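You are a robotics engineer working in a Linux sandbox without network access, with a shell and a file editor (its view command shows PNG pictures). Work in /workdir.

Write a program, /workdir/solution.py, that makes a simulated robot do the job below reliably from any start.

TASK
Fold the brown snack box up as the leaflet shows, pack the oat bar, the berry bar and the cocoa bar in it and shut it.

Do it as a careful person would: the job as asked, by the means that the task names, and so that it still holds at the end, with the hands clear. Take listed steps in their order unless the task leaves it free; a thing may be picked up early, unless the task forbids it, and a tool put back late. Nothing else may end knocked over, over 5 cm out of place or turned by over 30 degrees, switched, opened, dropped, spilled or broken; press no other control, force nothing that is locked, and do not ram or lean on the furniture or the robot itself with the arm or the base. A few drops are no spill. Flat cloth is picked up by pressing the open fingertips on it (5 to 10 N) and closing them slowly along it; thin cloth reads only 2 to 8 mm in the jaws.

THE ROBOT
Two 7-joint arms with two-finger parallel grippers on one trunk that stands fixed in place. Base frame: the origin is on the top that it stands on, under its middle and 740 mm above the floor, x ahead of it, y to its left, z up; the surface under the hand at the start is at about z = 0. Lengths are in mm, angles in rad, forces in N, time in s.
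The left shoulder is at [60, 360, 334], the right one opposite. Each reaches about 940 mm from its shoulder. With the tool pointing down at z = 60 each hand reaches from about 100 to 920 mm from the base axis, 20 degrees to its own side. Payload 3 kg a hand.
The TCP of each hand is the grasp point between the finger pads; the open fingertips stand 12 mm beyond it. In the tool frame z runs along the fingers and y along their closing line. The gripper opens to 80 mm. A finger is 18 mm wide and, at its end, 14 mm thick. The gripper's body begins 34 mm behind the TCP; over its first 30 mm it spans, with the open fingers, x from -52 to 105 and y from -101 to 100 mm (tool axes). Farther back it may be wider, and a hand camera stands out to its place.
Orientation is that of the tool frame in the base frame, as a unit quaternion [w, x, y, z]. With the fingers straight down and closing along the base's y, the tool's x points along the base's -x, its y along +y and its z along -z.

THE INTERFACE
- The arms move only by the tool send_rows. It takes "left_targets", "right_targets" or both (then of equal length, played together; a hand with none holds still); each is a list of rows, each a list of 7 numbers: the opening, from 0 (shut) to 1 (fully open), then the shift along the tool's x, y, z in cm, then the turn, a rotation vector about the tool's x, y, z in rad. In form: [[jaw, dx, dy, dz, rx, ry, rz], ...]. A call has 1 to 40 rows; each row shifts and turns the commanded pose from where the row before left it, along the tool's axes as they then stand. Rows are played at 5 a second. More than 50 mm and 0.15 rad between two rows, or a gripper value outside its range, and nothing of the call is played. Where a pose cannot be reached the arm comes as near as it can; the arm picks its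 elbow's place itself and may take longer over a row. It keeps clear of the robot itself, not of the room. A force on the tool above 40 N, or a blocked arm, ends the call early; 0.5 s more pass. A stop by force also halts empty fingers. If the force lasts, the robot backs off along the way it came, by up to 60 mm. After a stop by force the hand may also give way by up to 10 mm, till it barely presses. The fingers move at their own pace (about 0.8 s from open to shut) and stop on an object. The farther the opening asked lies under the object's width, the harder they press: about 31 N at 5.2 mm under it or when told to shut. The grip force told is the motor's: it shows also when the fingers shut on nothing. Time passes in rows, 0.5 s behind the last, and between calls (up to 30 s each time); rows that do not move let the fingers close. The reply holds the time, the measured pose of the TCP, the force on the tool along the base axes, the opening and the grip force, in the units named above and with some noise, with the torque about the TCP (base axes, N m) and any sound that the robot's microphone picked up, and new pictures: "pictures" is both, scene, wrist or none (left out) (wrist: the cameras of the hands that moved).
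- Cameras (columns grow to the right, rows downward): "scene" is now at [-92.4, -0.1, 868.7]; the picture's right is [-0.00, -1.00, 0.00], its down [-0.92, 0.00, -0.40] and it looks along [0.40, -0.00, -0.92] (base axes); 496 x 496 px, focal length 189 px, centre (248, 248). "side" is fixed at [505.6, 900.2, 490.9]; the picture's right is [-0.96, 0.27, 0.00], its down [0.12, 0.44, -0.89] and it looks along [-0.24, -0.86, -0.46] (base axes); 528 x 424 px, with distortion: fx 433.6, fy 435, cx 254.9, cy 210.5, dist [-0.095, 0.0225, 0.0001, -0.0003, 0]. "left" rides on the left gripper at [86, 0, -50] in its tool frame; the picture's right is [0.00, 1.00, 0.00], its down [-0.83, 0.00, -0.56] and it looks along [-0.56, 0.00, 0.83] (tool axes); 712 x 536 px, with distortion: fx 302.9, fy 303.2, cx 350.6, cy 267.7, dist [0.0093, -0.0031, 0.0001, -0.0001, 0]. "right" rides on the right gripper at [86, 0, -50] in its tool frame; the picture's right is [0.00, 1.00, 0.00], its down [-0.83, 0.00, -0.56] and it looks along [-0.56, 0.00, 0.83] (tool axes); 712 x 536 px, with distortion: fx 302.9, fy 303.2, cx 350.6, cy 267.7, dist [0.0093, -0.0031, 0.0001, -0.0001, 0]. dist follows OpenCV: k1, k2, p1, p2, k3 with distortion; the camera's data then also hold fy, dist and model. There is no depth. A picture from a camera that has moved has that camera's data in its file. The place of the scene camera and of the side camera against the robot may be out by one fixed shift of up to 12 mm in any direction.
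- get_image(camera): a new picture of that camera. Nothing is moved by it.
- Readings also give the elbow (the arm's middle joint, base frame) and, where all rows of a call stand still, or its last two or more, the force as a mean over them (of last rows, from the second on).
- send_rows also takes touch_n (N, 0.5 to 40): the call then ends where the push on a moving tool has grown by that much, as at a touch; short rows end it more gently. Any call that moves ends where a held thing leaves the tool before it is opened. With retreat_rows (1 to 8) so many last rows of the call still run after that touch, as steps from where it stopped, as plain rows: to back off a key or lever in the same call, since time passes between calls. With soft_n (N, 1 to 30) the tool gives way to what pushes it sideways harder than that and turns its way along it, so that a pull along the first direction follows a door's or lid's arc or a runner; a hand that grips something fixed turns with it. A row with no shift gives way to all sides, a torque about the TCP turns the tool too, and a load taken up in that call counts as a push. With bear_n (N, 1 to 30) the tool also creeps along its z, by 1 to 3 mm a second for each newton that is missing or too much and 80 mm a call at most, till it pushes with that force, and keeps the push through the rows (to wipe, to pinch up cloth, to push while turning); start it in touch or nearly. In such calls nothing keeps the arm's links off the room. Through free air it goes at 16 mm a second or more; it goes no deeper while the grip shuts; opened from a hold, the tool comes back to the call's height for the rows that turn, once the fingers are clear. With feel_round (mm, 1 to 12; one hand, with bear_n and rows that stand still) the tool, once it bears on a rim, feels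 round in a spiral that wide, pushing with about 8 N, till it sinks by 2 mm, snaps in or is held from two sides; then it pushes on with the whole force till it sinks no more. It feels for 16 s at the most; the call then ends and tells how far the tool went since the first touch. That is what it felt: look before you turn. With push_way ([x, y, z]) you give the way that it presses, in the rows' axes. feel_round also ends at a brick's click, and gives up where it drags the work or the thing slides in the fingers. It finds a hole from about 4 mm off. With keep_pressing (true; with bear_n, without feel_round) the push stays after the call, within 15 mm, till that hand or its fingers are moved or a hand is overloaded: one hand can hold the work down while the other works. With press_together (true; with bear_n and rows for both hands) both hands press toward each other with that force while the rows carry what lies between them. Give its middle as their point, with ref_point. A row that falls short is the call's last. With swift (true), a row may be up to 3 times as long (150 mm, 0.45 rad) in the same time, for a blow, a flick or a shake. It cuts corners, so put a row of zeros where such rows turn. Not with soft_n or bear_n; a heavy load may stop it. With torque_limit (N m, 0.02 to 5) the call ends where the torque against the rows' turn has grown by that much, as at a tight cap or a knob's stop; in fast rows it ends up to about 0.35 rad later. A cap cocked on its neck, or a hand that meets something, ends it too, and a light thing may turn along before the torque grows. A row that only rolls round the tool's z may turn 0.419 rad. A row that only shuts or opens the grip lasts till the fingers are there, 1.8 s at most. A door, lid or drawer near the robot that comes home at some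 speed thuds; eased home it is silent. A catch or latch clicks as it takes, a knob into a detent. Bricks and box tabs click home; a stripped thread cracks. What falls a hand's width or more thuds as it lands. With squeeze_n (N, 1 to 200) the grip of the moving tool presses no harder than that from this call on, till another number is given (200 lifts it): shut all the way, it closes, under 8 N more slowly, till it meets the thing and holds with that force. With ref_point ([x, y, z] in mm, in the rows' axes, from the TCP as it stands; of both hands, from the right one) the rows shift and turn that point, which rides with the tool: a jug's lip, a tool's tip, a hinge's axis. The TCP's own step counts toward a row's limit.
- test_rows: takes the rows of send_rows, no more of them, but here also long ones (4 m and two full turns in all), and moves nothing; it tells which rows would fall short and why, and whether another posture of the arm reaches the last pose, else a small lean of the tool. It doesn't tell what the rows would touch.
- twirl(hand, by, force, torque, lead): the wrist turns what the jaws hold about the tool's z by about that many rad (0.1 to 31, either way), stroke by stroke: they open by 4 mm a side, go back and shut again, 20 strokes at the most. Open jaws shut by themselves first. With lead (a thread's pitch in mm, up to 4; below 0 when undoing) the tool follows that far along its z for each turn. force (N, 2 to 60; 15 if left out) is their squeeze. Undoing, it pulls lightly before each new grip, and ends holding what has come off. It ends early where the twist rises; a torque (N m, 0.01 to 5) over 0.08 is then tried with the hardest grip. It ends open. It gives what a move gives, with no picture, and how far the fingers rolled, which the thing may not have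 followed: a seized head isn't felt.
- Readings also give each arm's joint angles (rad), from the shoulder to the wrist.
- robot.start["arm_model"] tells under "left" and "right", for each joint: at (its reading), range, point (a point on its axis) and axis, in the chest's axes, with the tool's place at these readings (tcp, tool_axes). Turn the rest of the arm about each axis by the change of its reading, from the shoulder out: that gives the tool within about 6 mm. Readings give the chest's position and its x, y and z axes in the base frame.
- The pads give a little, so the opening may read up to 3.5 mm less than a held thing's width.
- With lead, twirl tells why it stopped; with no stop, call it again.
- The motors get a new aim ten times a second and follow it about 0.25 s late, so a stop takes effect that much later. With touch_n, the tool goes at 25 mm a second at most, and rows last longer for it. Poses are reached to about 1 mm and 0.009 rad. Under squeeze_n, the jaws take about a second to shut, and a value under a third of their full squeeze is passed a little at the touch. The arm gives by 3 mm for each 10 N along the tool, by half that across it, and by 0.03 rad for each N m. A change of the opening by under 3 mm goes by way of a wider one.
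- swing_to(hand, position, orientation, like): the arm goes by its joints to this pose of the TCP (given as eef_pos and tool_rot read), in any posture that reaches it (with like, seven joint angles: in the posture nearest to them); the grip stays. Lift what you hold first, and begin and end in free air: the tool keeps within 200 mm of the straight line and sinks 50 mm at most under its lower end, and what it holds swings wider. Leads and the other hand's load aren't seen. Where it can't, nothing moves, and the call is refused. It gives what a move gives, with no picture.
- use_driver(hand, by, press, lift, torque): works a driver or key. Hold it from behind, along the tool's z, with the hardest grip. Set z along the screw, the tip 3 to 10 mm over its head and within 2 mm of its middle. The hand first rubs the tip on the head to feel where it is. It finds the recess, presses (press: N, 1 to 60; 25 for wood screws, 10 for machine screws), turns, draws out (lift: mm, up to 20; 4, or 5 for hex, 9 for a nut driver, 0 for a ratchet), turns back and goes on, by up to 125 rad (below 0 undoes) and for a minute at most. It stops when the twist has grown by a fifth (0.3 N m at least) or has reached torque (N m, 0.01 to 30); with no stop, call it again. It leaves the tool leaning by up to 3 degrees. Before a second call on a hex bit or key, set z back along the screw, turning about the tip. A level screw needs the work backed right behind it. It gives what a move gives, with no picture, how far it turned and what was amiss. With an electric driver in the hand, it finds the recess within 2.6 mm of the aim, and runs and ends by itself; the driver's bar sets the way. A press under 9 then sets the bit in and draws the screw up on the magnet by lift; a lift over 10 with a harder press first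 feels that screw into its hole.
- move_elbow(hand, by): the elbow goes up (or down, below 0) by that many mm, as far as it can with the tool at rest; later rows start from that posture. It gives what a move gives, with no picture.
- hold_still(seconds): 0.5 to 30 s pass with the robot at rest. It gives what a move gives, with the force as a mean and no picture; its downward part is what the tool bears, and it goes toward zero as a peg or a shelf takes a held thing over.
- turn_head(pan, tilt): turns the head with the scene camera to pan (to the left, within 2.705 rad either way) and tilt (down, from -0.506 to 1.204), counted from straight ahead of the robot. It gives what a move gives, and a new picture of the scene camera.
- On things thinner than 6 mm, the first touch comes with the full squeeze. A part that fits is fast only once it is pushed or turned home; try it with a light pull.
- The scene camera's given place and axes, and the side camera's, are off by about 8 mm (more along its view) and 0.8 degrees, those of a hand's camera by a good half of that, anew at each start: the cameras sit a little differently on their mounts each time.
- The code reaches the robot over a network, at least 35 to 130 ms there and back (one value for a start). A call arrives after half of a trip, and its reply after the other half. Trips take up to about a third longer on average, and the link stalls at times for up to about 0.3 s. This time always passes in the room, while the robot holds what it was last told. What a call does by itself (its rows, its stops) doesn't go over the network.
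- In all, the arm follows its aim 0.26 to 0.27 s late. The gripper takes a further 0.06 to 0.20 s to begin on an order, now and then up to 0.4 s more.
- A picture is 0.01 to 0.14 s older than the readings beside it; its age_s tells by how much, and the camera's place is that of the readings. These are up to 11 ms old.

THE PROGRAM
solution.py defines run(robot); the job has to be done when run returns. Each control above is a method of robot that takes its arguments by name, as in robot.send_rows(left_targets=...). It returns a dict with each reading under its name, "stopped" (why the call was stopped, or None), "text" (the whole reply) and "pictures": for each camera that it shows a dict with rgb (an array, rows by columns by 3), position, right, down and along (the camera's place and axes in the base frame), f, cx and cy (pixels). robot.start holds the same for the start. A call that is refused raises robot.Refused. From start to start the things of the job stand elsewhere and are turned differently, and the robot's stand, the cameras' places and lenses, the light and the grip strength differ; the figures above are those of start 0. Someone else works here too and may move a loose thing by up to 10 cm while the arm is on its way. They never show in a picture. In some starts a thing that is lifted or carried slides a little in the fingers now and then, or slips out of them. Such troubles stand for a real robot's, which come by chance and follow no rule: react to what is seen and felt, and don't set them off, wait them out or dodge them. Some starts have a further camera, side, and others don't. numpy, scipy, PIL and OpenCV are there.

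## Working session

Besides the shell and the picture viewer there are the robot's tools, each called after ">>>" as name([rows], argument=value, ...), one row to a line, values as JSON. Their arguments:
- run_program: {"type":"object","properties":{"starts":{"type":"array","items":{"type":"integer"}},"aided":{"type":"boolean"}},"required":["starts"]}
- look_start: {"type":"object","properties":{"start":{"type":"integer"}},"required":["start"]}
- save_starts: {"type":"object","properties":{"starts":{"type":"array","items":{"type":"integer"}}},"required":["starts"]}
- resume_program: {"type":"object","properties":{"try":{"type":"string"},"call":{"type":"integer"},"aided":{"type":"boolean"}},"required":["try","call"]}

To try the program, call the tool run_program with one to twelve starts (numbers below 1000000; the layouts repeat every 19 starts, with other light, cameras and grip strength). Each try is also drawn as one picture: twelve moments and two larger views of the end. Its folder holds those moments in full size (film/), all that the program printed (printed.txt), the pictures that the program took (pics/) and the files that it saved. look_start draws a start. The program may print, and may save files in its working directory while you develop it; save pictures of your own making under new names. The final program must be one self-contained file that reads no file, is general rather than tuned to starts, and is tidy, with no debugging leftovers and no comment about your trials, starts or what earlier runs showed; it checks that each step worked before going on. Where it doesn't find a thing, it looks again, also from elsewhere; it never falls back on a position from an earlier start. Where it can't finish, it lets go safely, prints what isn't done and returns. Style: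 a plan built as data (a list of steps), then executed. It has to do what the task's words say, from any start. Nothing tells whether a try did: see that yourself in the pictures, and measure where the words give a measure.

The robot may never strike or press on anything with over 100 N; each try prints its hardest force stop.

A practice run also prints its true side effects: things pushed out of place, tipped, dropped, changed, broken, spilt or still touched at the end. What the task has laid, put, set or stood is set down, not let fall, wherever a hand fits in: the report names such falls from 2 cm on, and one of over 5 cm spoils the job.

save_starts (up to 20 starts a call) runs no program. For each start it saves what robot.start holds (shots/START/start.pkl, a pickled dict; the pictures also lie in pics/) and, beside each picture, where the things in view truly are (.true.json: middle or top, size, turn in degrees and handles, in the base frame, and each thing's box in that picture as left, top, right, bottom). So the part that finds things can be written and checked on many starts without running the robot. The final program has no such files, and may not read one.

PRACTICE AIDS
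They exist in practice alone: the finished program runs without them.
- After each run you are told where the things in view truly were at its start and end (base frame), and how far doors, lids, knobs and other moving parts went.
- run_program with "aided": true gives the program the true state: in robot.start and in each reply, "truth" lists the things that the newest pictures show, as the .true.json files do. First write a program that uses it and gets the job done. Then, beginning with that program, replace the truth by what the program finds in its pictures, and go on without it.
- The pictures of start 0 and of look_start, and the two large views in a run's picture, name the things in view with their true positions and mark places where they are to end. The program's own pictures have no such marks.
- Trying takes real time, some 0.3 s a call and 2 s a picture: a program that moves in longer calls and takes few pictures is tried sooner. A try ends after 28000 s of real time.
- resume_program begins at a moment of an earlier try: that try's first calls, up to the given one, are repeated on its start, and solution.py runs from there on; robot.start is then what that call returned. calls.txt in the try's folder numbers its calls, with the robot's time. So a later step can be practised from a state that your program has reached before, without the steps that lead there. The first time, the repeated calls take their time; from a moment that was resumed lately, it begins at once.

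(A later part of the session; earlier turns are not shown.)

```bash
cd /workdir && ls && wc -l core.py arms.py ways.py eyes.py job.py dbg.py && cat mkdev.sh && ls runs | tail -30
```

```text
arms.py
bot.py
bt.py
col.py
cols.pkl
core.py
dbg.py
dev.py
dry.py
dryall.sh
e.py
e1.py
ev.py
ev2.py
eyes.py
eyes_old.py
job.py
job_aided.py
kin.py
lay.py
lay2.py
lg.sh
lib0.py
looks.py
lv.sh
mk.sh
mkdev.sh
mont.py
mv.py
o0
o1
o19.py
off.pkl
old
ops.py
ov.py
ov2.py
p1.py
p2.py
p3.py
p4.py
panda.py
pics
res.py
runs
s1.py
s10.py
s11.py
s12.py
s2.py
s3.py
s4.py
s5.py
s6.py
s7.py
s8.py
s9.py
scan.py
shots
solution.py
st.py
st2.py
start0
stn.py
sub.py
t.py
t1.py
t2.py
t3.py
t4.py
t5.py
t6.py
t7.py
t71.py
t8.py
tcal.py
tfork.py
tips.py
tleaf.py
tr.py
tri.py
ub.pkl
ub.py
ways.py
x_roll.txt
   374 core.py
   245 arms.py
   326 ways.py
   427 eyes.py
   700 job.py
   126 dbg.py
  2198 total
EYES=eyes.py sh mk.sh <<E
def run(robot): dev_run(robot, Eyes)
E
python -c "import solution" && rm -f log.txt looks*.pkl; python -m pyflakes solution.py 2>/dev/null | head; date
105_start71
105_start72
105_start74
105_start75
106_start70
107_start65
108_start20
108_start21
108_start57
108_start58
108_start60
108_start61
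108_start62
108_start64
108_start67
108_start70
108_start71
108_start73
109_start21
109_start28
109_start29
109_start30
109_start31
109_start32
109_start33
109_start34
109_start37
109_start57
109_start70
109_start71
```

```bash
cd /workdir && cat job.py | sed -n 1,520p
```

```text
# ---------------------------------------------------------------- the job

ATTEMPTS = 6
LEAFLET_ASIDE = 512         # the leaflet stands this far out while the box is folded
WORK_AREA = [(0, -425), (425, -425), (425, 345), (0, 345)]
SURVEY = [(330, 440), (400, -450), (230, 0), (200, 520), (200, -520), (480, 250), (480, -250), (200, 250), (200, -250)]
BAR_IGNORES = ('box', 'ahead')
PACKING = (316, 33, 0)      # where the box is packed and shut
OPEN_BOX = Box(PACKING, 0, {'side+': 90, 'side-': 90, 'back': 32, 'flap': 60, 'wing+': 92, 'wing-': 92})
IN_TRAY = {'oat': (-62, -62), 'berry': (0, -25), 'cocoa': (38, 38)}     # v where a bar is set down and where it ends


class Job:
    def __init__(self, robot):
        self.room = Room()
        self.arms = Arms(robot, self.room)
        self.eyes = Eyes(self.arms)
        self.places, self.leaflet_home, self.first_views, self.overview = {}, None, [], (None, [])

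    @property
    def box(self):
        return self.room.box

    # ---- looking

    def view(self, targets, distance=300, hands=OTHER, azimuth=None):
        """A picture of one of the targets by a hand's camera, if one can get there."""
        def effort(way):
            (p, R), (q, S) = way.poses[0], self.arms.aim[way.hand]
            return norm(p - q) / 60 + (3 * norm(rotvec(R.T @ S)) if azimuth is None else abs(wrap(way.detail - azimuth)) / 3)

        ways = [way._replace(cost=way.cost + effort(way)) for target in targets for way in viewing_ways(target, distance, hands)]
        for _ in range(3):
            track = self.arms.choose(ways)
            if track:
                self.arms.park(OTHER[track.way.hand])
                self.arms.rise(track.way.hand)
                self.arms.grip(track.way.hand, 1.0)
                if self.arms.try_swing(track.way.hand, track.Q[0], search=True):
                    return self.eyes.take(track.way.hand)
        return []

    def viewpoints(self):
        """Pictures of the table from ever other places."""
        for hand in OTHER:
            self.arms.park(hand)
        if self.overview[0] is not self.arms.reply:
            self.overview = (self.arms.reply, self.eyes.take('scene', *OTHER))
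        yield self.overview[1]
        for target in SURVEY:
            yield self.view([vec(*target, 0)], 400) + self.eyes.take('scene')

    def search(self, what, find):
        for views in self.viewpoints():
            found = find(views)
            if found is not None:
                return found
        raise Trouble(f'the {what} is nowhere to be seen')

    def locate_bar(self, name):
        self.note(name, self.search(f'{name} bar', lambda views: self.eyes.find_thing(views, name)))

    def note(self, name, place):
        self.places[name], self.room.things[name] = place, block(place, SIZES[name])
        if self.in_tray(place):
            del self.room.things[name]

    def in_tray(self, place):
        return self.box.angles['front'] > 60 and np.abs(self.box.local(vec(*place[:3]))).max() < 90

    def confirm(self, *hands, panels=(), within=8):
        """Makes sure that the box still lies where the hands have come to, and takes its exact place."""
        def stayed(box, within):
            return box and norm(box.xy - before.xy) < within and abs(box.yaw - before.yaw) < within / 2.5

        before, views = self.box, self.eyes.take(*hands)
        box = self.eyes.fit_box(views, before, panels)
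        if not stayed(box, 3.5):
            box = self.eyes.fit_box(views + self.eyes.take('scene'), before, panels)
        self.room.box = box or before
        if not stayed(box, within):
            raise Trouble('the box is not where it was')

    def recognise(self, views, panels=(), expected=None):
        return (self.eyes.fit_box(views, self.box, panels, expected, 0.9, thorough=True)
                or self.eyes.find_box(views, self.box, panels, expected))

    def inspect(self, panels=(), expected=None):
        """Looks at the box from above and measures those creases."""
        for azimuth, distance in ((None, 300), (90, 330), (180, 380)):
            points = self.box.outline(panels or ['floor'])
            target = (points.min(0) + points.max(0) + self.box.at(0, 0, 0)) / 3 * (1, 1, 0) + 30 * Z
            views = self.view([target], distance, azimuth=azimuth) + self.eyes.take('scene')
            box = self.recognise(views, panels, expected)
            if box:
                self.room.box = box
                return
            self.right_tray(views)
        self.room.box = self.search('box', lambda views: self.recognise(views, panels, expected))

    def right_tray(self, views):
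        """The open box can also rest on its lid; if it does, presses the tray down again."""
        standing = self.box
        tipped = 10 < standing.angles['back'] < 60 and self.eyes.find_box(views, lid_pressed(standing), ('floor',))
        if tipped and tipped.angles['floor'] > 10:
            self.room.box = tipped
            track = self.arms.choose(righting_ways(tipped), ('box',))
            try:
                if track:
                    hand = self.arms.begin(track)
                    self.arms.move(hand, track.way.poses[1], touch_n=12, may_stop=True)
                    self.arms.rise(hand, 160)
            finally:
                self.room.box = standing.moved(tipped.xy, tipped.yaw)

    def find_things(self):
        for hand in OTHER:
            self.arms.rise(hand, 360)
        self.room.easel, self.first_views = self.search('leaflet', lambda views: (place := self.eyes.find_leaflet(views)) and (place, views))
        self.leaflet_home = self.room.easel
        self.find_blank()
        self.find_wall()

    def find_blank(self):
        seen = self.search('box', lambda views: self.eyes.find_box(views, self.box))
        self.room.box = self.box.moved(seen.xy, seen.yaw)

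    def find_wall(self):
        self.eyes.table_end = self.search("table's end", self.eyes.find_table)
        self.room.wall = self.eyes.table_end - 32

    def calibrate(self):
        """Views of the flat blank from several sides show how the cameras really sit."""
        self.find_blank()
        middles = [self.box.at(u, v, 0) for u, v in ((0, -70), (60, 20), (-60, 20), (60, -160), (-60, -160))]
        corners = [self.box.at(u, v, 0) for u in (95, -95) for v in (150, -145, -300)]
        views = []
        for hand, (targets, distance, azimuth) in product(OTHER, ((middles, 350, 0), (corners, 150, 90), (middles, 280, 180),
                                                                  (corners, 150, -90), (middles, 230, -90))):
            views += self.view([p for p in targets if p[0] > 90], distance, [hand], azimuth)
        views += next(self.viewpoints())
        box = self.eyes.calibrate(views, self.box)
        if not box:
            raise Trouble('the pictures of the blank do not agree')
        self.room.box, self.leaflet_home = box, self.eyes.find_leaflet(self.first_views) or self.leaflet_home
        self.room.easel = self.search('leaflet', self.eyes.find_leaflet)
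        self.find_wall()
        battery = self.eyes.find_thing(views[-3:], 'battery')
        if battery:
            self.note('battery', battery)

    # ---- making room

    def move_leaflet(self, home=None):
        """Sets the leaflet down at its home, or else straight out of the way."""
        arms = self.arms
        for attempt in range(3):
            self.room.easel = xy, yaw = self.search('leaflet', self.eyes.find_leaflet)
            goal = home or (vec(LEAFLET_ASIDE, xy[1]), 0)
            if norm(xy - goal[0]) < 12 + 6 * attempt and abs(yaw - goal[1]) < 3 + attempt:
                return
            track = arms.choose(leaflet_ways((xy, yaw), goal), ('easel', 'ahead'))
            if not track or attempt == 2:
                raise Trouble('the leaflet does not get to its place')
            hand, side = arms.begin(track), track.way.detail
            seen = self.eyes.find_leaflet(self.eyes.take('scene', OTHER[hand]))
            if seen is None or norm((seen[0] - xy) * (1, 1 if home else 0.2)) < 20:
                if arms.move(hand, track.way.poses[1], touch_n=4, may_stop=True):
                    arms.move(hand, (*on_leaflet(xy, yaw, side), 0.3), step=6)
                    arms.grip(hand, 0.0)
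                    arms.move(hand, on_leaflet(xy, yaw, side, lift=3), on_leaflet(*goal, side, lift=3),
                              on_leaflet(*goal, side), step=8, may_stop=True)
                    arms.grip(hand, 0.8)
                    arms.shift(hand, on_leaflet(*goal, side, before=12)[0] - on_leaflet(*goal, side)[0])
                arms.shift(hand, -70 * arms.aim[hand][1][:, 2], step=20)
            arms.rise(hand, 340)

    def put_leaflet_back(self):
        if self.leaflet_home:
            self.move_leaflet(self.leaflet_home)

    def make_way_for_leaflet(self):
        """Draws the box toward the robot till the leaflet's place is free."""
        for _ in range(3 * bool(self.leaflet_home)):
            (x, _), yaw = self.leaflet_home
            foot = x - 96.5 - 210 * abs(sin(yaw))
            by = min(self.box.outline()[:, 0].max() + 15 - foot, self.box.xy[0] - 150)
            if by > 10 and self.box.angles['lid'] > 75:
                self.draw_back(by)
            elif by > 10:
                self.bring(self.box.moved(self.box.xy - (by, 0), self.box.yaw))

    def work_area(self):
        return cv2.convexHull(np.float32([*WORK_AREA, *self.box.outline()[:, :2]]))

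    def clear_bar(self, name):
        for other in IN_TRAY:
            if other == name or other not in self.places:
                self.locate_bar(other)
        if reaches_into(self.places[name], self.work_area()):
            self.park_bar(name)
            self.locate_bar(name)
            if reaches_into(self.places[name], self.work_area()):
                raise Trouble(f'the {name} bar is still in the way')

    def surroundings(self, name, box):
        """What a bar and the hand on it keep clear of; the folded box counts for a bar that lies outside it."""
        things = {other: block for other, block in self.room.things.items() if other != name}
        if box.angles['back'] > 10 and not self.in_tray(self.places[name]):
            things.update(lid=box.hull(('lid', 'flap', 'wing+', 'wing-')), tray=box.hull(('floor', 'side+', 'side-')))
        return things

    def clearance(self, name, places):
        outlines, things = np.array([footprint(place) for place in places]) + CARD * Z, self.surroundings(name, self.box)
        gaps = np.minimum(block_gap(outlines, 0, things.values()), easel_gap(outlines, 0, *self.room.easel))
        return np.where(self.eyes.on_table(outlines).all(1), gaps, -99)

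    def picks(self, name, leans, lift, places=None, box=None):
        """Tracks to pick a bar up where it lies, or at one of the places."""
        self.room.things.pop(name, None)
        things, self.room.things = self.room.things, self.surroundings(name, box or self.box)
        tracks = self.arms.options(bar_ways([(self.places[name], 0)] if places is None else places, leans, OTHER, lift), BAR_IGNORES)
        self.room.things = things
        return tracks

    def park_bar(self, name):
        """Lays a bar on bare table beside the work, where a hand gets at it easily; else hands it over on the blank."""
        place, area = self.places[name], self.work_area()
        picks = self.picks(name, (0, 18, -18, 36, -30), 45)
        if not picks:
            return self.drag_bar(name)
        spots = [Place(x, self.eyes.table_end + y, 0, yaw)
                 for x, y, yaw in product(range(190, 570, 30), range(130, TABLE_WIDTH - 50, 30), (0, 90))]
        spots = [(spot, norm(vec(*spot[:2]) - place[:2]) / 25 + max(0, 80 - gap) / 4)
                 for spot, gap in zip(spots, self.clearance(name, spots)) if gap > 35 and not reaches_into(spot, area, 15)
                 and (spot.x < 500 or abs(spot.y - self.room.easel[0][1]) > 420)]
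        patches, bare = np.array([footprint(spot, 150, 96) for spot, _ in spots]), False
        for views in self.viewpoints():
            bare = bare | self.eyes.bare(views, patches)
            free = [spot for spot, share in zip(spots, bare.mean(1)) if share > 0.97]
            handy = {t.way.detail[0]._replace(yaw=t.way.detail[0].yaw % 180): t.way.cost
                     for t in self.picks(name, (0,), 65, free, OPEN_BOX) if t.room > 12}
            if self.move_bar(name, picks, list(handy.items()), 45):
                return
        middle = [(Place(x, 0, 0, yaw), 0) for x, yaw in product((280, 340), (0, 90))]
        if self.box.angles['side+'] > 10 or not self.move_bar(name, picks, middle, 45):
            raise Trouble(f'no free place for the {name} bar')

    def drag_bar(self, name):
        """Draws a bar over the table to where a hand can get astride it."""
        place, ends = self.places[name], []
        for length, direction in product((45, 80), range(0, 360, 30)):
            way = [Place(*vec(*place[:3]) + part * length * heading(direction), place.yaw) for part in np.linspace(0, 1, 6)]
            gaps = self.clearance(name, way)
            if gaps[1:].min() > min(gaps[0] - 1, 5) and gaps[-1] > 12:
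                ends.append((way[-1], length / 10 + max(0, 45 - gaps[-1]) / 3))
        for end in dict.fromkeys(pick.way.detail[0][:3] for pick in self.picks(name, (0, 18, -18), 45, ends)):
            track = self.arms.choose(dragging_ways(place, vec(*end) - place[:3]), BAR_IGNORES)
            if track:
                hand = self.arms.begin(track)
                by = vec(*self.confirm_bar(hand, name, place)[:3]) - place[:3]
                return self.drag(hand, *[(p + by, R) for p, R in track.way.poses[1:]], 5)
        raise Trouble(f'the {name} bar is out of reach')

    def confirm_bar(self, hand, name, place):
        views = self.eyes.take(hand)
        seen = self.eyes.find_thing(views, name) or self.eyes.fit_thing(views, name, [(place.x, place.y, place.yaw)], 35)
        if seen is None or norm(vec(*seen[:2]) - place[:2]) > 30 or abs(wrap(seen.yaw - place.yaw, 180)) > 20:
            raise Trouble(f'the {name} bar is not where it was')
        return seen._replace(yaw=place.yaw + wrap(seen.yaw - place.yaw, 180))

    def move_bar(self, name, picks, goals, lift, follow=lambda hand, goal: goal):
        """Picks a bar up and sets it down at one of the goals; returns the hand, or None if none can."""
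        arms = self.arms
        puts = {(hand, lean): arms.options(bar_ways(goals, (lean,), (hand,), lift), BAR_IGNORES)[:40]
                for hand, lean in {(pick.way.hand, pick.way.detail[1]) for pick in picks}}
        pairs = [(merit(min(pick.room, put.room), pick.cost + put.cost + 4 * norm(put.Q[-1] - pick.Q[-1])), pick, put)
                 for pick in picks for put in puts[pick.way.hand, pick.way.detail[1]]]
        if not pairs:
            return None
        _, pick, put = max(pairs, key=lambda pair: pair[0])
        hand, (start, lean) = pick.way.hand, pick.way.detail
        arms.park(OTHER[hand])
        arms.begin(pick)
        start, goal = self.confirm_bar(hand, name, start), put.way.detail[0]
        arms.move(hand, on_bar(start, lean, 40))
        arms.move(hand, on_bar(start, lean), touch_n=4, may_stop=True)
        arms.grip(hand, 0.0, squeeze_n=16)
        self.room.carrier = hand
        self.check_held(hand, name)
        arms.move(hand, on_bar(start, lean, lift), step=20)
        self.check_held(hand, name)
        arms.glide(hand, put.Q[-1])
        goal = follow(hand, goal)
        self.check_held(hand, name)
        arms.move(hand, on_bar(goal, lean, lift), on_bar(goal, lean, 24), step=20)
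        arms.move(hand, on_bar(goal, lean, -1), touch_n=3, may_stop=True)
        self.set_down(hand)
        self.note(name, goal)
        return hand

    def check_held(self, hand, name):
        if self.arms.width(hand) < 12:
            raise Trouble(f'the {name} bar is not in the fingers')

    def set_down(self, hand):
        self.room.carrier = None
        self.arms.grip(hand, min(1.0, (max(self.arms.width(hand), 34) + 12) / 80), squeeze_n=200)
        self.arms.rise(hand)

    def bring(self, goal):
        """Takes the box to where both hands can work on it; with a wall to grip, that goes exactly."""
        walled, battery = self.box.angles['side+'] > 65, self.places.get('battery')
        while battery and block_gap(footprint(battery, *BATTERY[:2]) + CARD * Z, 0, goal.blocks()) < 10:
            goal = goal.moved(goal.xy - (5, 0), goal.yaw)
        for _ in range(10):
            if norm(goal.xy - self.box.xy) < 9 and abs(goal.yaw - self.box.yaw) < (2.5 if walled else 24):
                return
            (self.carry if walled else self.slide)(goal)
        raise Trouble('the box does not get to its place')

    def reach_box(self, ways, ignore=(), within=15):
        """Has a hand ready for the best of these ways, which it returns."""
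        track = self.arms.choose(ways, ignore)
        if not track:
            raise Trouble('no hand gets at the box')
        self.confirm(self.arms.begin(track), within=within)
        return track.way

    def drag(self, hand, start, end, force):
        """Presses the fingertips on a thing and slides it over the table."""
        arms = self.arms
        arms.move(hand, (start[0] + 5 * Z, start[1]))
        arms.move(hand, still=10, bear_n=force, push=-Z)
        arms.shift(hand, end[0] - start[0], step=4, bear_n=force, push=-Z, may_stop=True)
        arms.rise(hand, start[0][2] + 70)

    def slide(self, goal):
        way = self.reach_box(sliding_ways(self.box, goal), within=8)
        self.drag(way.hand, *way.poses[1:3], 10)
        self.room.box = way.detail
        self.inspect()

    def carry(self, goal):
        arms = self.arms
        way = self.reach_box([way._replace(cost=way.cost + 40 * (parts - 1), detail=(*way.detail, parts))
                              for parts in (1, 2, 4) for way in carrying_ways(self.box, stops(self.box, goal, parts)[1])])
        hand, (*grip, parts) = way.hand, way.detail
        end = stops(self.box, goal, parts)[1]
        count = math.ceil(max(norm(end.xy - self.box.xy) / 15, abs(end.yaw - self.box.yaw) / 4, 1))
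        path = [on_wall(stop, *grip) for stop in stops(self.box, end, count)]
        arms.move(hand, path[0])
        arms.grip(hand, 0.0)
        arms.move(hand, *path[1:], may_stop=True)
        self.room.box = end
        arms.grip(hand, 0.5)
        arms.rise(hand)
        self.confirm(hand, within=30)

    def draw_back(self, by):
        arms, track = self.arms, self.arms.choose(hooking_ways(self.box, by), ('easel', 'box'))
        if not track:
            raise Trouble('no hand gets behind the box')
        hand = arms.begin(track)
        if arms.move(hand, track.way.poses[1], touch_n=5, may_stop=True):
            arms.move(hand, track.way.poses[2], step=8)
            arms.shift(hand, 6 * X)
            self.room.box = self.box.moved(self.box.at(-by, 0, 0), self.box.yaw)
        arms.rise(hand, 120)
        self.inspect()

    # ---- folding

    def plan_pair(self, workers, holders, extra=lambda worker, holder: 0, ignore=(), then=None):
        holders, box = self.room.tracks(holders, ignore), self.box
        self.room.box = then or box
        workers, self.room.box = self.room.tracks(workers), box
        worker, holder, room = best_pair(workers, holders, extra)
        if room < LEAST_ROOM:
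            raise Trouble('there is no room for both hands')
        return worker, holder

    def begin_pair(self, *ways, ignore=(), panels=()):
        worker, holder = self.plan_pair(*ways, ignore=ignore)
        self.arms.engaged.add(self.arms.begin(worker))
        self.arms.begin(holder)
        self.arms.engaged.clear()
        self.confirm(*OTHER, panels=panels)
        return worker.way, holder.way

    def hold(self, hand, pose, force=25):
        """Presses the card on the table till this hand moves again."""
        self.arms.move(hand, (pose[0] + Z * (6 + 9 * abs(pose[1][2, 0])), pose[1]), step=25)
        self.arms.move(hand, still=8, bear_n=7, push=-Z)
        self.press(hand, force)
        self.arms.engaged.add(hand)

    def press(self, hand, force):
        for _ in range(3):
            missing = force - self.arms.force(hand)[2]
            if abs(missing) > 2:
                self.arms.shift(hand, -Z * missing / 4)

    def hold_for(self, *ways, force=25, **options):
        """Holds the card down with one hand and has the other ready; returns that one's way."""
        worker, holder = self.begin_pair(*ways, **options)
        u, v, azimuth, lean = holder.detail
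        self.hold(holder.hand, tips_at(self.box, vec(u, v, CARD), down(azimuth, lean)), force)
        return worker.hand, worker.detail

    def catch(self, hand, lifter, push):
        """Rubs a panel's edge up off the table; the first pass only loosens the crease."""
        arms, length, met, loose = self.arms, lifter.edge.length, None, False
        for _ in range(6):
            arms.move(hand, lifter.pose(length + 6, 12), lifter.pose(length + 4, 5))
            arms.move(hand, still=7, bear_n=3)
            arms.move(hand, still=8, bear_n=push, push=lifter.inward)
            met = met or lifter.place(*arms.pose(hand))[0]
            rise = np.linspace(0, 0.55 * length, 8) if loose else np.linspace(0, 12 + length / 4, 7)
            outs = np.sqrt(length ** 2 - (rise + loose * length / 8) ** 2)
            p, R = arms.aim[hand]
            arms.move(hand, *[(p + lifter.inward * (outs[0] - out) + Z * z, R) for out, z in zip(outs[1:], rise[1:])],
                      bear_n=push, push=lifter.inward)
            held = -arms.force(hand) @ lifter.inward > 2
            if held and loose:
                return met
            loose = loose or held
            arms.move(hand, lifter.pose(length + 8, lifter.place(*arms.pose(hand))[1] + 4))
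        raise Trouble('the edge slips off the finger')

    def fold_over(self, hand, name, detail, top, seconds):
        """Bends a panel well past where it is to stay, since it springs back."""
        arms, edge, angle = self.arms, EDGES[name], self.box.angles[name]
        lifter, length = Lifter(self.box, edge, *detail), edge.length
        if angle > 35:
            arms.move(hand, lifter.pose(length + 6, length * sin(min(angle, 50)) - 12))
        else:
            met = self.catch(hand, lifter, 17)
            if angle < 5:
                lifter.edge = edge._replace(crease=edge.crease + np.clip(met + 2 - length, -4, 4))
        self.press(OTHER[hand], 14)
        path = [lifter.folding(a) for a in (58, 65, 75, *np.linspace(90, top, 2 + int(top - 90) // 12))]
        arms.move(hand, *path, step=8)
        arms.wait(seconds)
        arms.move(hand, *path[::-1], lifter.pose(length * cos(50) + 5, length - 8), step=10)
        arms.move(hand, lifter.pose(length * cos(50) + 10, length + 45))

    def fold_side(self, name):
        hand, detail = self.hold_for(*side_ways(self.box, name))
        self.fold_over(hand, name, detail, 142, 10)

    def fold_ear(self, name):
        start = self.box.angles[name] - 20
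        hand, detail = self.hold_for(*ear_ways(self.box, name, start, 160), force=14)
        path = [peg(self.box, name, a, *detail) for a in np.linspace(start, 160, 13)]
        self.arms.move(hand, peg(self.box, name, start, *detail, 70), path[0], step=25)
        self.arms.move(hand, *path[1:], step=7)
        self.arms.wait(1)
        self.arms.move(hand, *path[:4:-2])
        self.arms.rise(hand)

    def raise_front(self):
        """Bends the front wall up and its upper creases over."""
        arms = self.arms
        hand, detail = self.hold_for(*front_ways(self.box), ignore=('box',))
        lifter, length = Lifter(self.box, EDGES['front'], *detail), EDGES['front'].length
        self.catch(hand, lifter, 12)
        arms.move(hand, *[lifter.pose(length * cos(a), length * sin(a) - 14) for a in (55, 68, 80, 88)], step=10)
        over = [lifter.pose(*inner_wall(80, top, top / 5, 35)) for top in (30, 42, 54, 66, 78)]
        arms.move(hand, *over, step=8)
        arms.wait(2)
        arms.move(hand, *over[3:0:-1], lifter.pose(10, 85), lifter.pose(35, 85), lifter.pose(45, 115), step=15)

    def roll_over(self):
        """One finger rolls the inner wall in, the other backs the front wall; sliding down both, they set the tabs."""
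        arms, chain = self.arms, ('front', 'top', 'inner')
        hand, (u, azimuth) = self.hold_for(*fork_ways(self.box), force=18, panels=chain)

        def go(*points, **options):
            arms.move(hand, *[fork(self.box, u, azimuth, *point) for point in points], **{'step': 8, **options})

        def lean(outward, upward):
            missing = (arms.force(hand) @ self.box.R + (0, outward, upward)) * (0, 1, 1)
            arms.shift(hand, self.box.R @ missing * 0.35, still=3, may_stop=True)

        front, top, inner = (self.box.angles[name] for name in chain)
        if front > 70:
            go((-30, 28, 80), (-30, 28, 52), (-26, 12, 38), step=20)
            go(*ROLL_WAY[3:])
        else:
            out, z = np.maximum(inner_wall(front, top, inner, 36), (-6, 64))
            go((out + 28, out + 72, z), step=40)
            go((2, 46, z), *ROLL_WAY)
        for inside, z in ((-23, 11), (-16, 12), (-9, 13.5)):
            go((inside, 2, z), still=2, may_stop=True)
            self.press(OTHER[hand], 18)
        go((-3, -3, 14), step=40, still=4, may_stop=True)
        for _ in range(6):
            if arms.width(hand) > 10.5:
                self.press(OTHER[hand], 22)
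                lean(10, 2)
        lean(1, 0)
        if arms.width(hand) < 12:
            for jaw, rows in ((0.0, 14), (0.2, 10)):
                arms.grip(hand, jaw, squeeze_n=6, may_stop=True)
                arms.move(hand, still=rows, bear_n=24, may_stop=True)
        arms.grip(hand, 0.4, squeeze_n=200, may_stop=True)

    def raise_back(self):
        """Tips the tray over its back crease, while the lid lies on the table."""
        arms, way = self.arms, self.reach_box(tipping_ways(self.box), within=8)
        hand, path = way.hand, [tipping(self.box, *way.detail, a) for a in np.linspace(0, 90, 16)]
        arms.move(hand, path[0])
        arms.grip(hand, 0.0)
        arms.move(hand, *path[1:])
        arms.wait(10)
        arms.move(hand, *path[-2:0:-1])
        arms.move(hand, path[0], touch_n=6, may_stop=True)
```

```bash
cd /workdir && cat job.py | sed -n 520,700p
```

```text
        arms.move(hand, path[0], touch_n=6, may_stop=True)
        arms.grip(hand, 0.5)

    def fold_on_lid(self, name, top, seconds):
        arms, standing = self.arms, self.box
        worker, holder = self.plan_pair(*lid_part_ways(standing, name), ignore=('box',), then=lid_pressed(standing))
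        arms.park(worker.way.hand)
        other = arms.begin(holder)
        self.confirm(other, within=10)
        arms.move(other, *holder.way.poses[1:-1], step=20)
        self.hold(other, holder.way.poses[-1])
        self.room.box = lid_pressed(self.box)
        try:
            hand = arms.begin(worker)
            self.confirm(*OTHER, within=15)
            self.fold_over(hand, name, worker.way.detail, top, seconds)
            arms.park(hand)
            arms.release(other)
            arms.move(other, *holder.way.poses[-2::-1], step=20)
        finally:
            self.room.box = self.box.folded({part: standing.angles[part] for part in ('floor', 'back', 'lid')})

    # ---- packing and shutting

    def misplaced(self, name):
        corners = self.box.local(footprint(self.places[name]))
        return np.abs(corners[:, 0]).max() > 76 or not -92 < corners[:, 1].min() < corners[:, 1].max() < IN_TRAY[name][1] + 27

    def pack(self, name):
        def follow_box(hand, goal):
            before = self.box
            self.room.box = self.recognise(self.eyes.take(hand, 'scene')) or before
            return Place(*self.box.at(0, first, CARD), goal.yaw + self.box.yaw - before.yaw)

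        arms, (first, last) = self.arms, IN_TRAY[name]
        self.locate_bar(name)
        if self.misplaced(name):
            goals = [(Place(*self.box.at(0, first, CARD), self.box.yaw), 0)]
            behind_lid = self.box.local(vec(*self.places[name][:3]))[1] < -90
            lift = self.box.outline()[:, 2].max() + 15 if behind_lid else 65
            hand = self.move_bar(name, self.picks(name, (0,), lift), goals, lift, follow_box)
            if not hand:
                self.park_bar(name)
                raise Trouble(f'the {name} bar is hard to reach')
            if last != first:
                R = arms.aim[hand][1]
                arms.grip(hand, 0.0)
                arms.move(hand, *[(self.box.at(0, first + 44, z), R) for z in (85, 45)])
                arms.move(hand, (self.box.at(0, first + 44, 24), R), touch_n=4)
                arms.move(hand, (self.box.at(0, last + 32, 24), R), step=5)
                arms.move(hand, *[(self.box.at(0, last + 38, z), R) for z in (24, 85)])
        views = self.view([self.box.at(0, 0, 20)])
        self.room.box = self.recognise(views) or self.box
        place = self.eyes.find_thing(views, name) if views else None
        if place is not None:
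            self.note(name, place)
        if place is None or self.misplaced(name):
            raise Trouble(f'the {name} bar does not lie in its place in the box')

    def shut(self):
        """The right hand swings the lid over, the left one stops the box and tucks the flap in."""
        arms, path = self.arms, lid_path(self.box)
        pusher_way, tucker_way = self.begin_pair(*shutting_ways(self.box))
        u = tucker_way.detail

        def push(*path, step):
            arms.move('right', *[pusher(self.box, *pusher_way.detail, *at) for at in path], step=step)

        arms.move('left', tucker(self.box, u, 125, 45, 30), tucker(self.box, u, 93.5, 40, 30), step=20)
        push(path[1], step=40)
        push(*path[2:], step=12)
        arms.move('left', tucker(self.box, u, 140, 45, 30), tucker(self.box, u, 140, 125))
        push([149], [155], step=6)
        standing, self.room.box = self.box, self.box.folded({'back': 90, 'lid': 62})
        try:
            self.confirm(*OTHER, panels=('lid', 'flap'), within=20)
        finally:
            self.room.box = self.box.folded({part: standing.angles[part] for part in SHUT})
        flap = self.box.angles['flap']
        push([156], step=3)
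        arms.move('left', on_flap(self.box, u, 156, flap, 25, 50), on_flap(self.box, u, 156, flap, 10))
        arms.move('left', *[on_flap(self.box, u, 156, a) for a in np.linspace(flap, 104, 7)], step=5)
        for total in (159, 162, 165, 168):
            push([total], step=3)
            arms.move('left', on_flap(self.box, u, total, 105), step=5)
        push([171], step=3)
        arms.shift('left', self.box.R @ vec(0, 15, 6), step=8)
        push([175], [180], step=3)
        arms.rise('left', 120)
        arms.wait(2)
        arms.shift('right', self.box.R @ vec(0, -30, 110))

    # ---- carrying the plan out

    def let_go(self):
        arms = self.arms
        if self.room.carrier:
            if arms.width(self.room.carrier) > 12:
                arms.shift(self.room.carrier, Z * (15 - arms.aim[self.room.carrier][0][2]), touch_n=3, may_stop=True)
            self.set_down(self.room.carrier)
        for hand in sorted(OTHER, key=lambda hand: hand in arms.engaged):
            if arms.jaw[hand] == 0 and arms.width(hand) > 1:
                arms.grip(hand, 0.5, may_stop=True)
            arms.rise(hand)

    def holds(self, step):
        """Whether the creases stand within the step's ranges, and its tabs have been heard to click."""
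        if self.arms.clicks < 2 * bool(step.latched):
            self.inspect((*step.result, *step.latched))
            return False
        expected = {name: (low + high) / 2 for name, (low, high) in step.result.items()}
        self.inspect(tuple(expected), {**expected, **step.latched})
        return all(low <= self.box.angles[name] <= high for name, (low, high) in step.result.items())

    def carry_out(self, step):
        """Tries a step till it has worked; returns why not if it does not."""
        self.room.failed.clear()
        for _ in range(ATTEMPTS):
            reason = None
            try:
                if step.station:
                    self.bring(self.box.moved(step.station[:2], step.station[2]))
                step.action(self, *step.arguments)
            except (Trouble, self.arms.robot.Refused) as trouble:
                reason = str(trouble)
            try:
                self.let_go()
                if step.result:
                    reason = None if self.holds(step) else reason or 'the card does not stay folded'
                elif reason and step.station:
                    self.inspect()
            except (Trouble, self.arms.robot.Refused) as trouble:
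                reason = str(trouble)
            if not reason:
                return None
        return reason

    def withdraw(self):
        for hand in OTHER:
            self.arms.park(hand)


# words, action and its arguments, where the box lies for it (x, y, yaw), the range for each crease afterwards,
# the creases that the two tabs then hold
Step = namedtuple('Step', 'words action arguments station result latched', defaults=((), None, None, {}))
SHUT = {'back': (80, 98), 'lid': (85, 100)}

PLAN = [
    Step('find the box and the leaflet', Job.find_things),
    Step('set the leaflet aside', Job.move_leaflet),
    Step('calibrate the cameras', Job.calibrate),
    *[Step(f'take the {name} bar out of the way', Job.clear_bar, (name,)) for name in IN_TRAY],
    Step('fold the first side wall up', Job.fold_side, ('side+',), (212, -40, -12), {'side+': (72, 96)}),
    Step('fold the second side wall up', Job.fold_side, ('side-',), (212, -30, -90), {'side-': (72, 96)}),
    *[Step('fold an ear in', Job.fold_ear, (name,), station, {name: (74, 118)})
      for name, station in (('front ear-', (212, -30, -90)), ('front ear+', (212, -30, -90)),
                            ('back ear+', (255, -40, 0)), ('back ear-', (255, -40, 0)))],
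    Step('fold the front wall up', Job.raise_front, (), (285, -60, 0), {'front': (26, 75), 'top': (8, 65), 'inner': (-12, 32)}),
    Step('roll the front wall over till its tabs click', Job.roll_over, (), (285, -60, 0),
         {'front': (78, 100)}, {'top': 87, 'inner': 92}),
    Step('fold the back wall up', Job.raise_back, (), (292, 20, 0), {'back': (24, 50)}),
    Step('fold the flap', Job.fold_on_lid, ('flap', 108, 2), (285, 238, 0), {'flap': (42, 80)}),
    Step('fold the first wing', Job.fold_on_lid, ('wing+', 160, 10), (225, 190, 0), {'wing+': (85, 105)}),
    Step('fold the second wing', Job.fold_on_lid, ('wing-', 160, 10), (300, 232, 0), {'wing-': (85, 105)}),
    *[Step(f'pack the {name} bar', Job.pack, (name,), PACKING) for name in IN_TRAY],
    Step('shut the lid', Job.shut, (), PACKING, SHUT)]

TIDYING = [
    Step("move the box out of the leaflet's place", Job.make_way_for_leaflet),
    Step('put the leaflet back', Job.put_leaflet_back),
    Step('take the hands away', Job.withdraw)]


def run(robot):
    job = Job(robot)
    for steps in (PLAN, TIDYING):
        for k, step in enumerate(steps):
            reason = job.carry_out(step)
            if reason:
                print(f'Could not {step.words}: {reason}. Not done:', '; '.join(later.words for later in steps[k:]))
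                break
```

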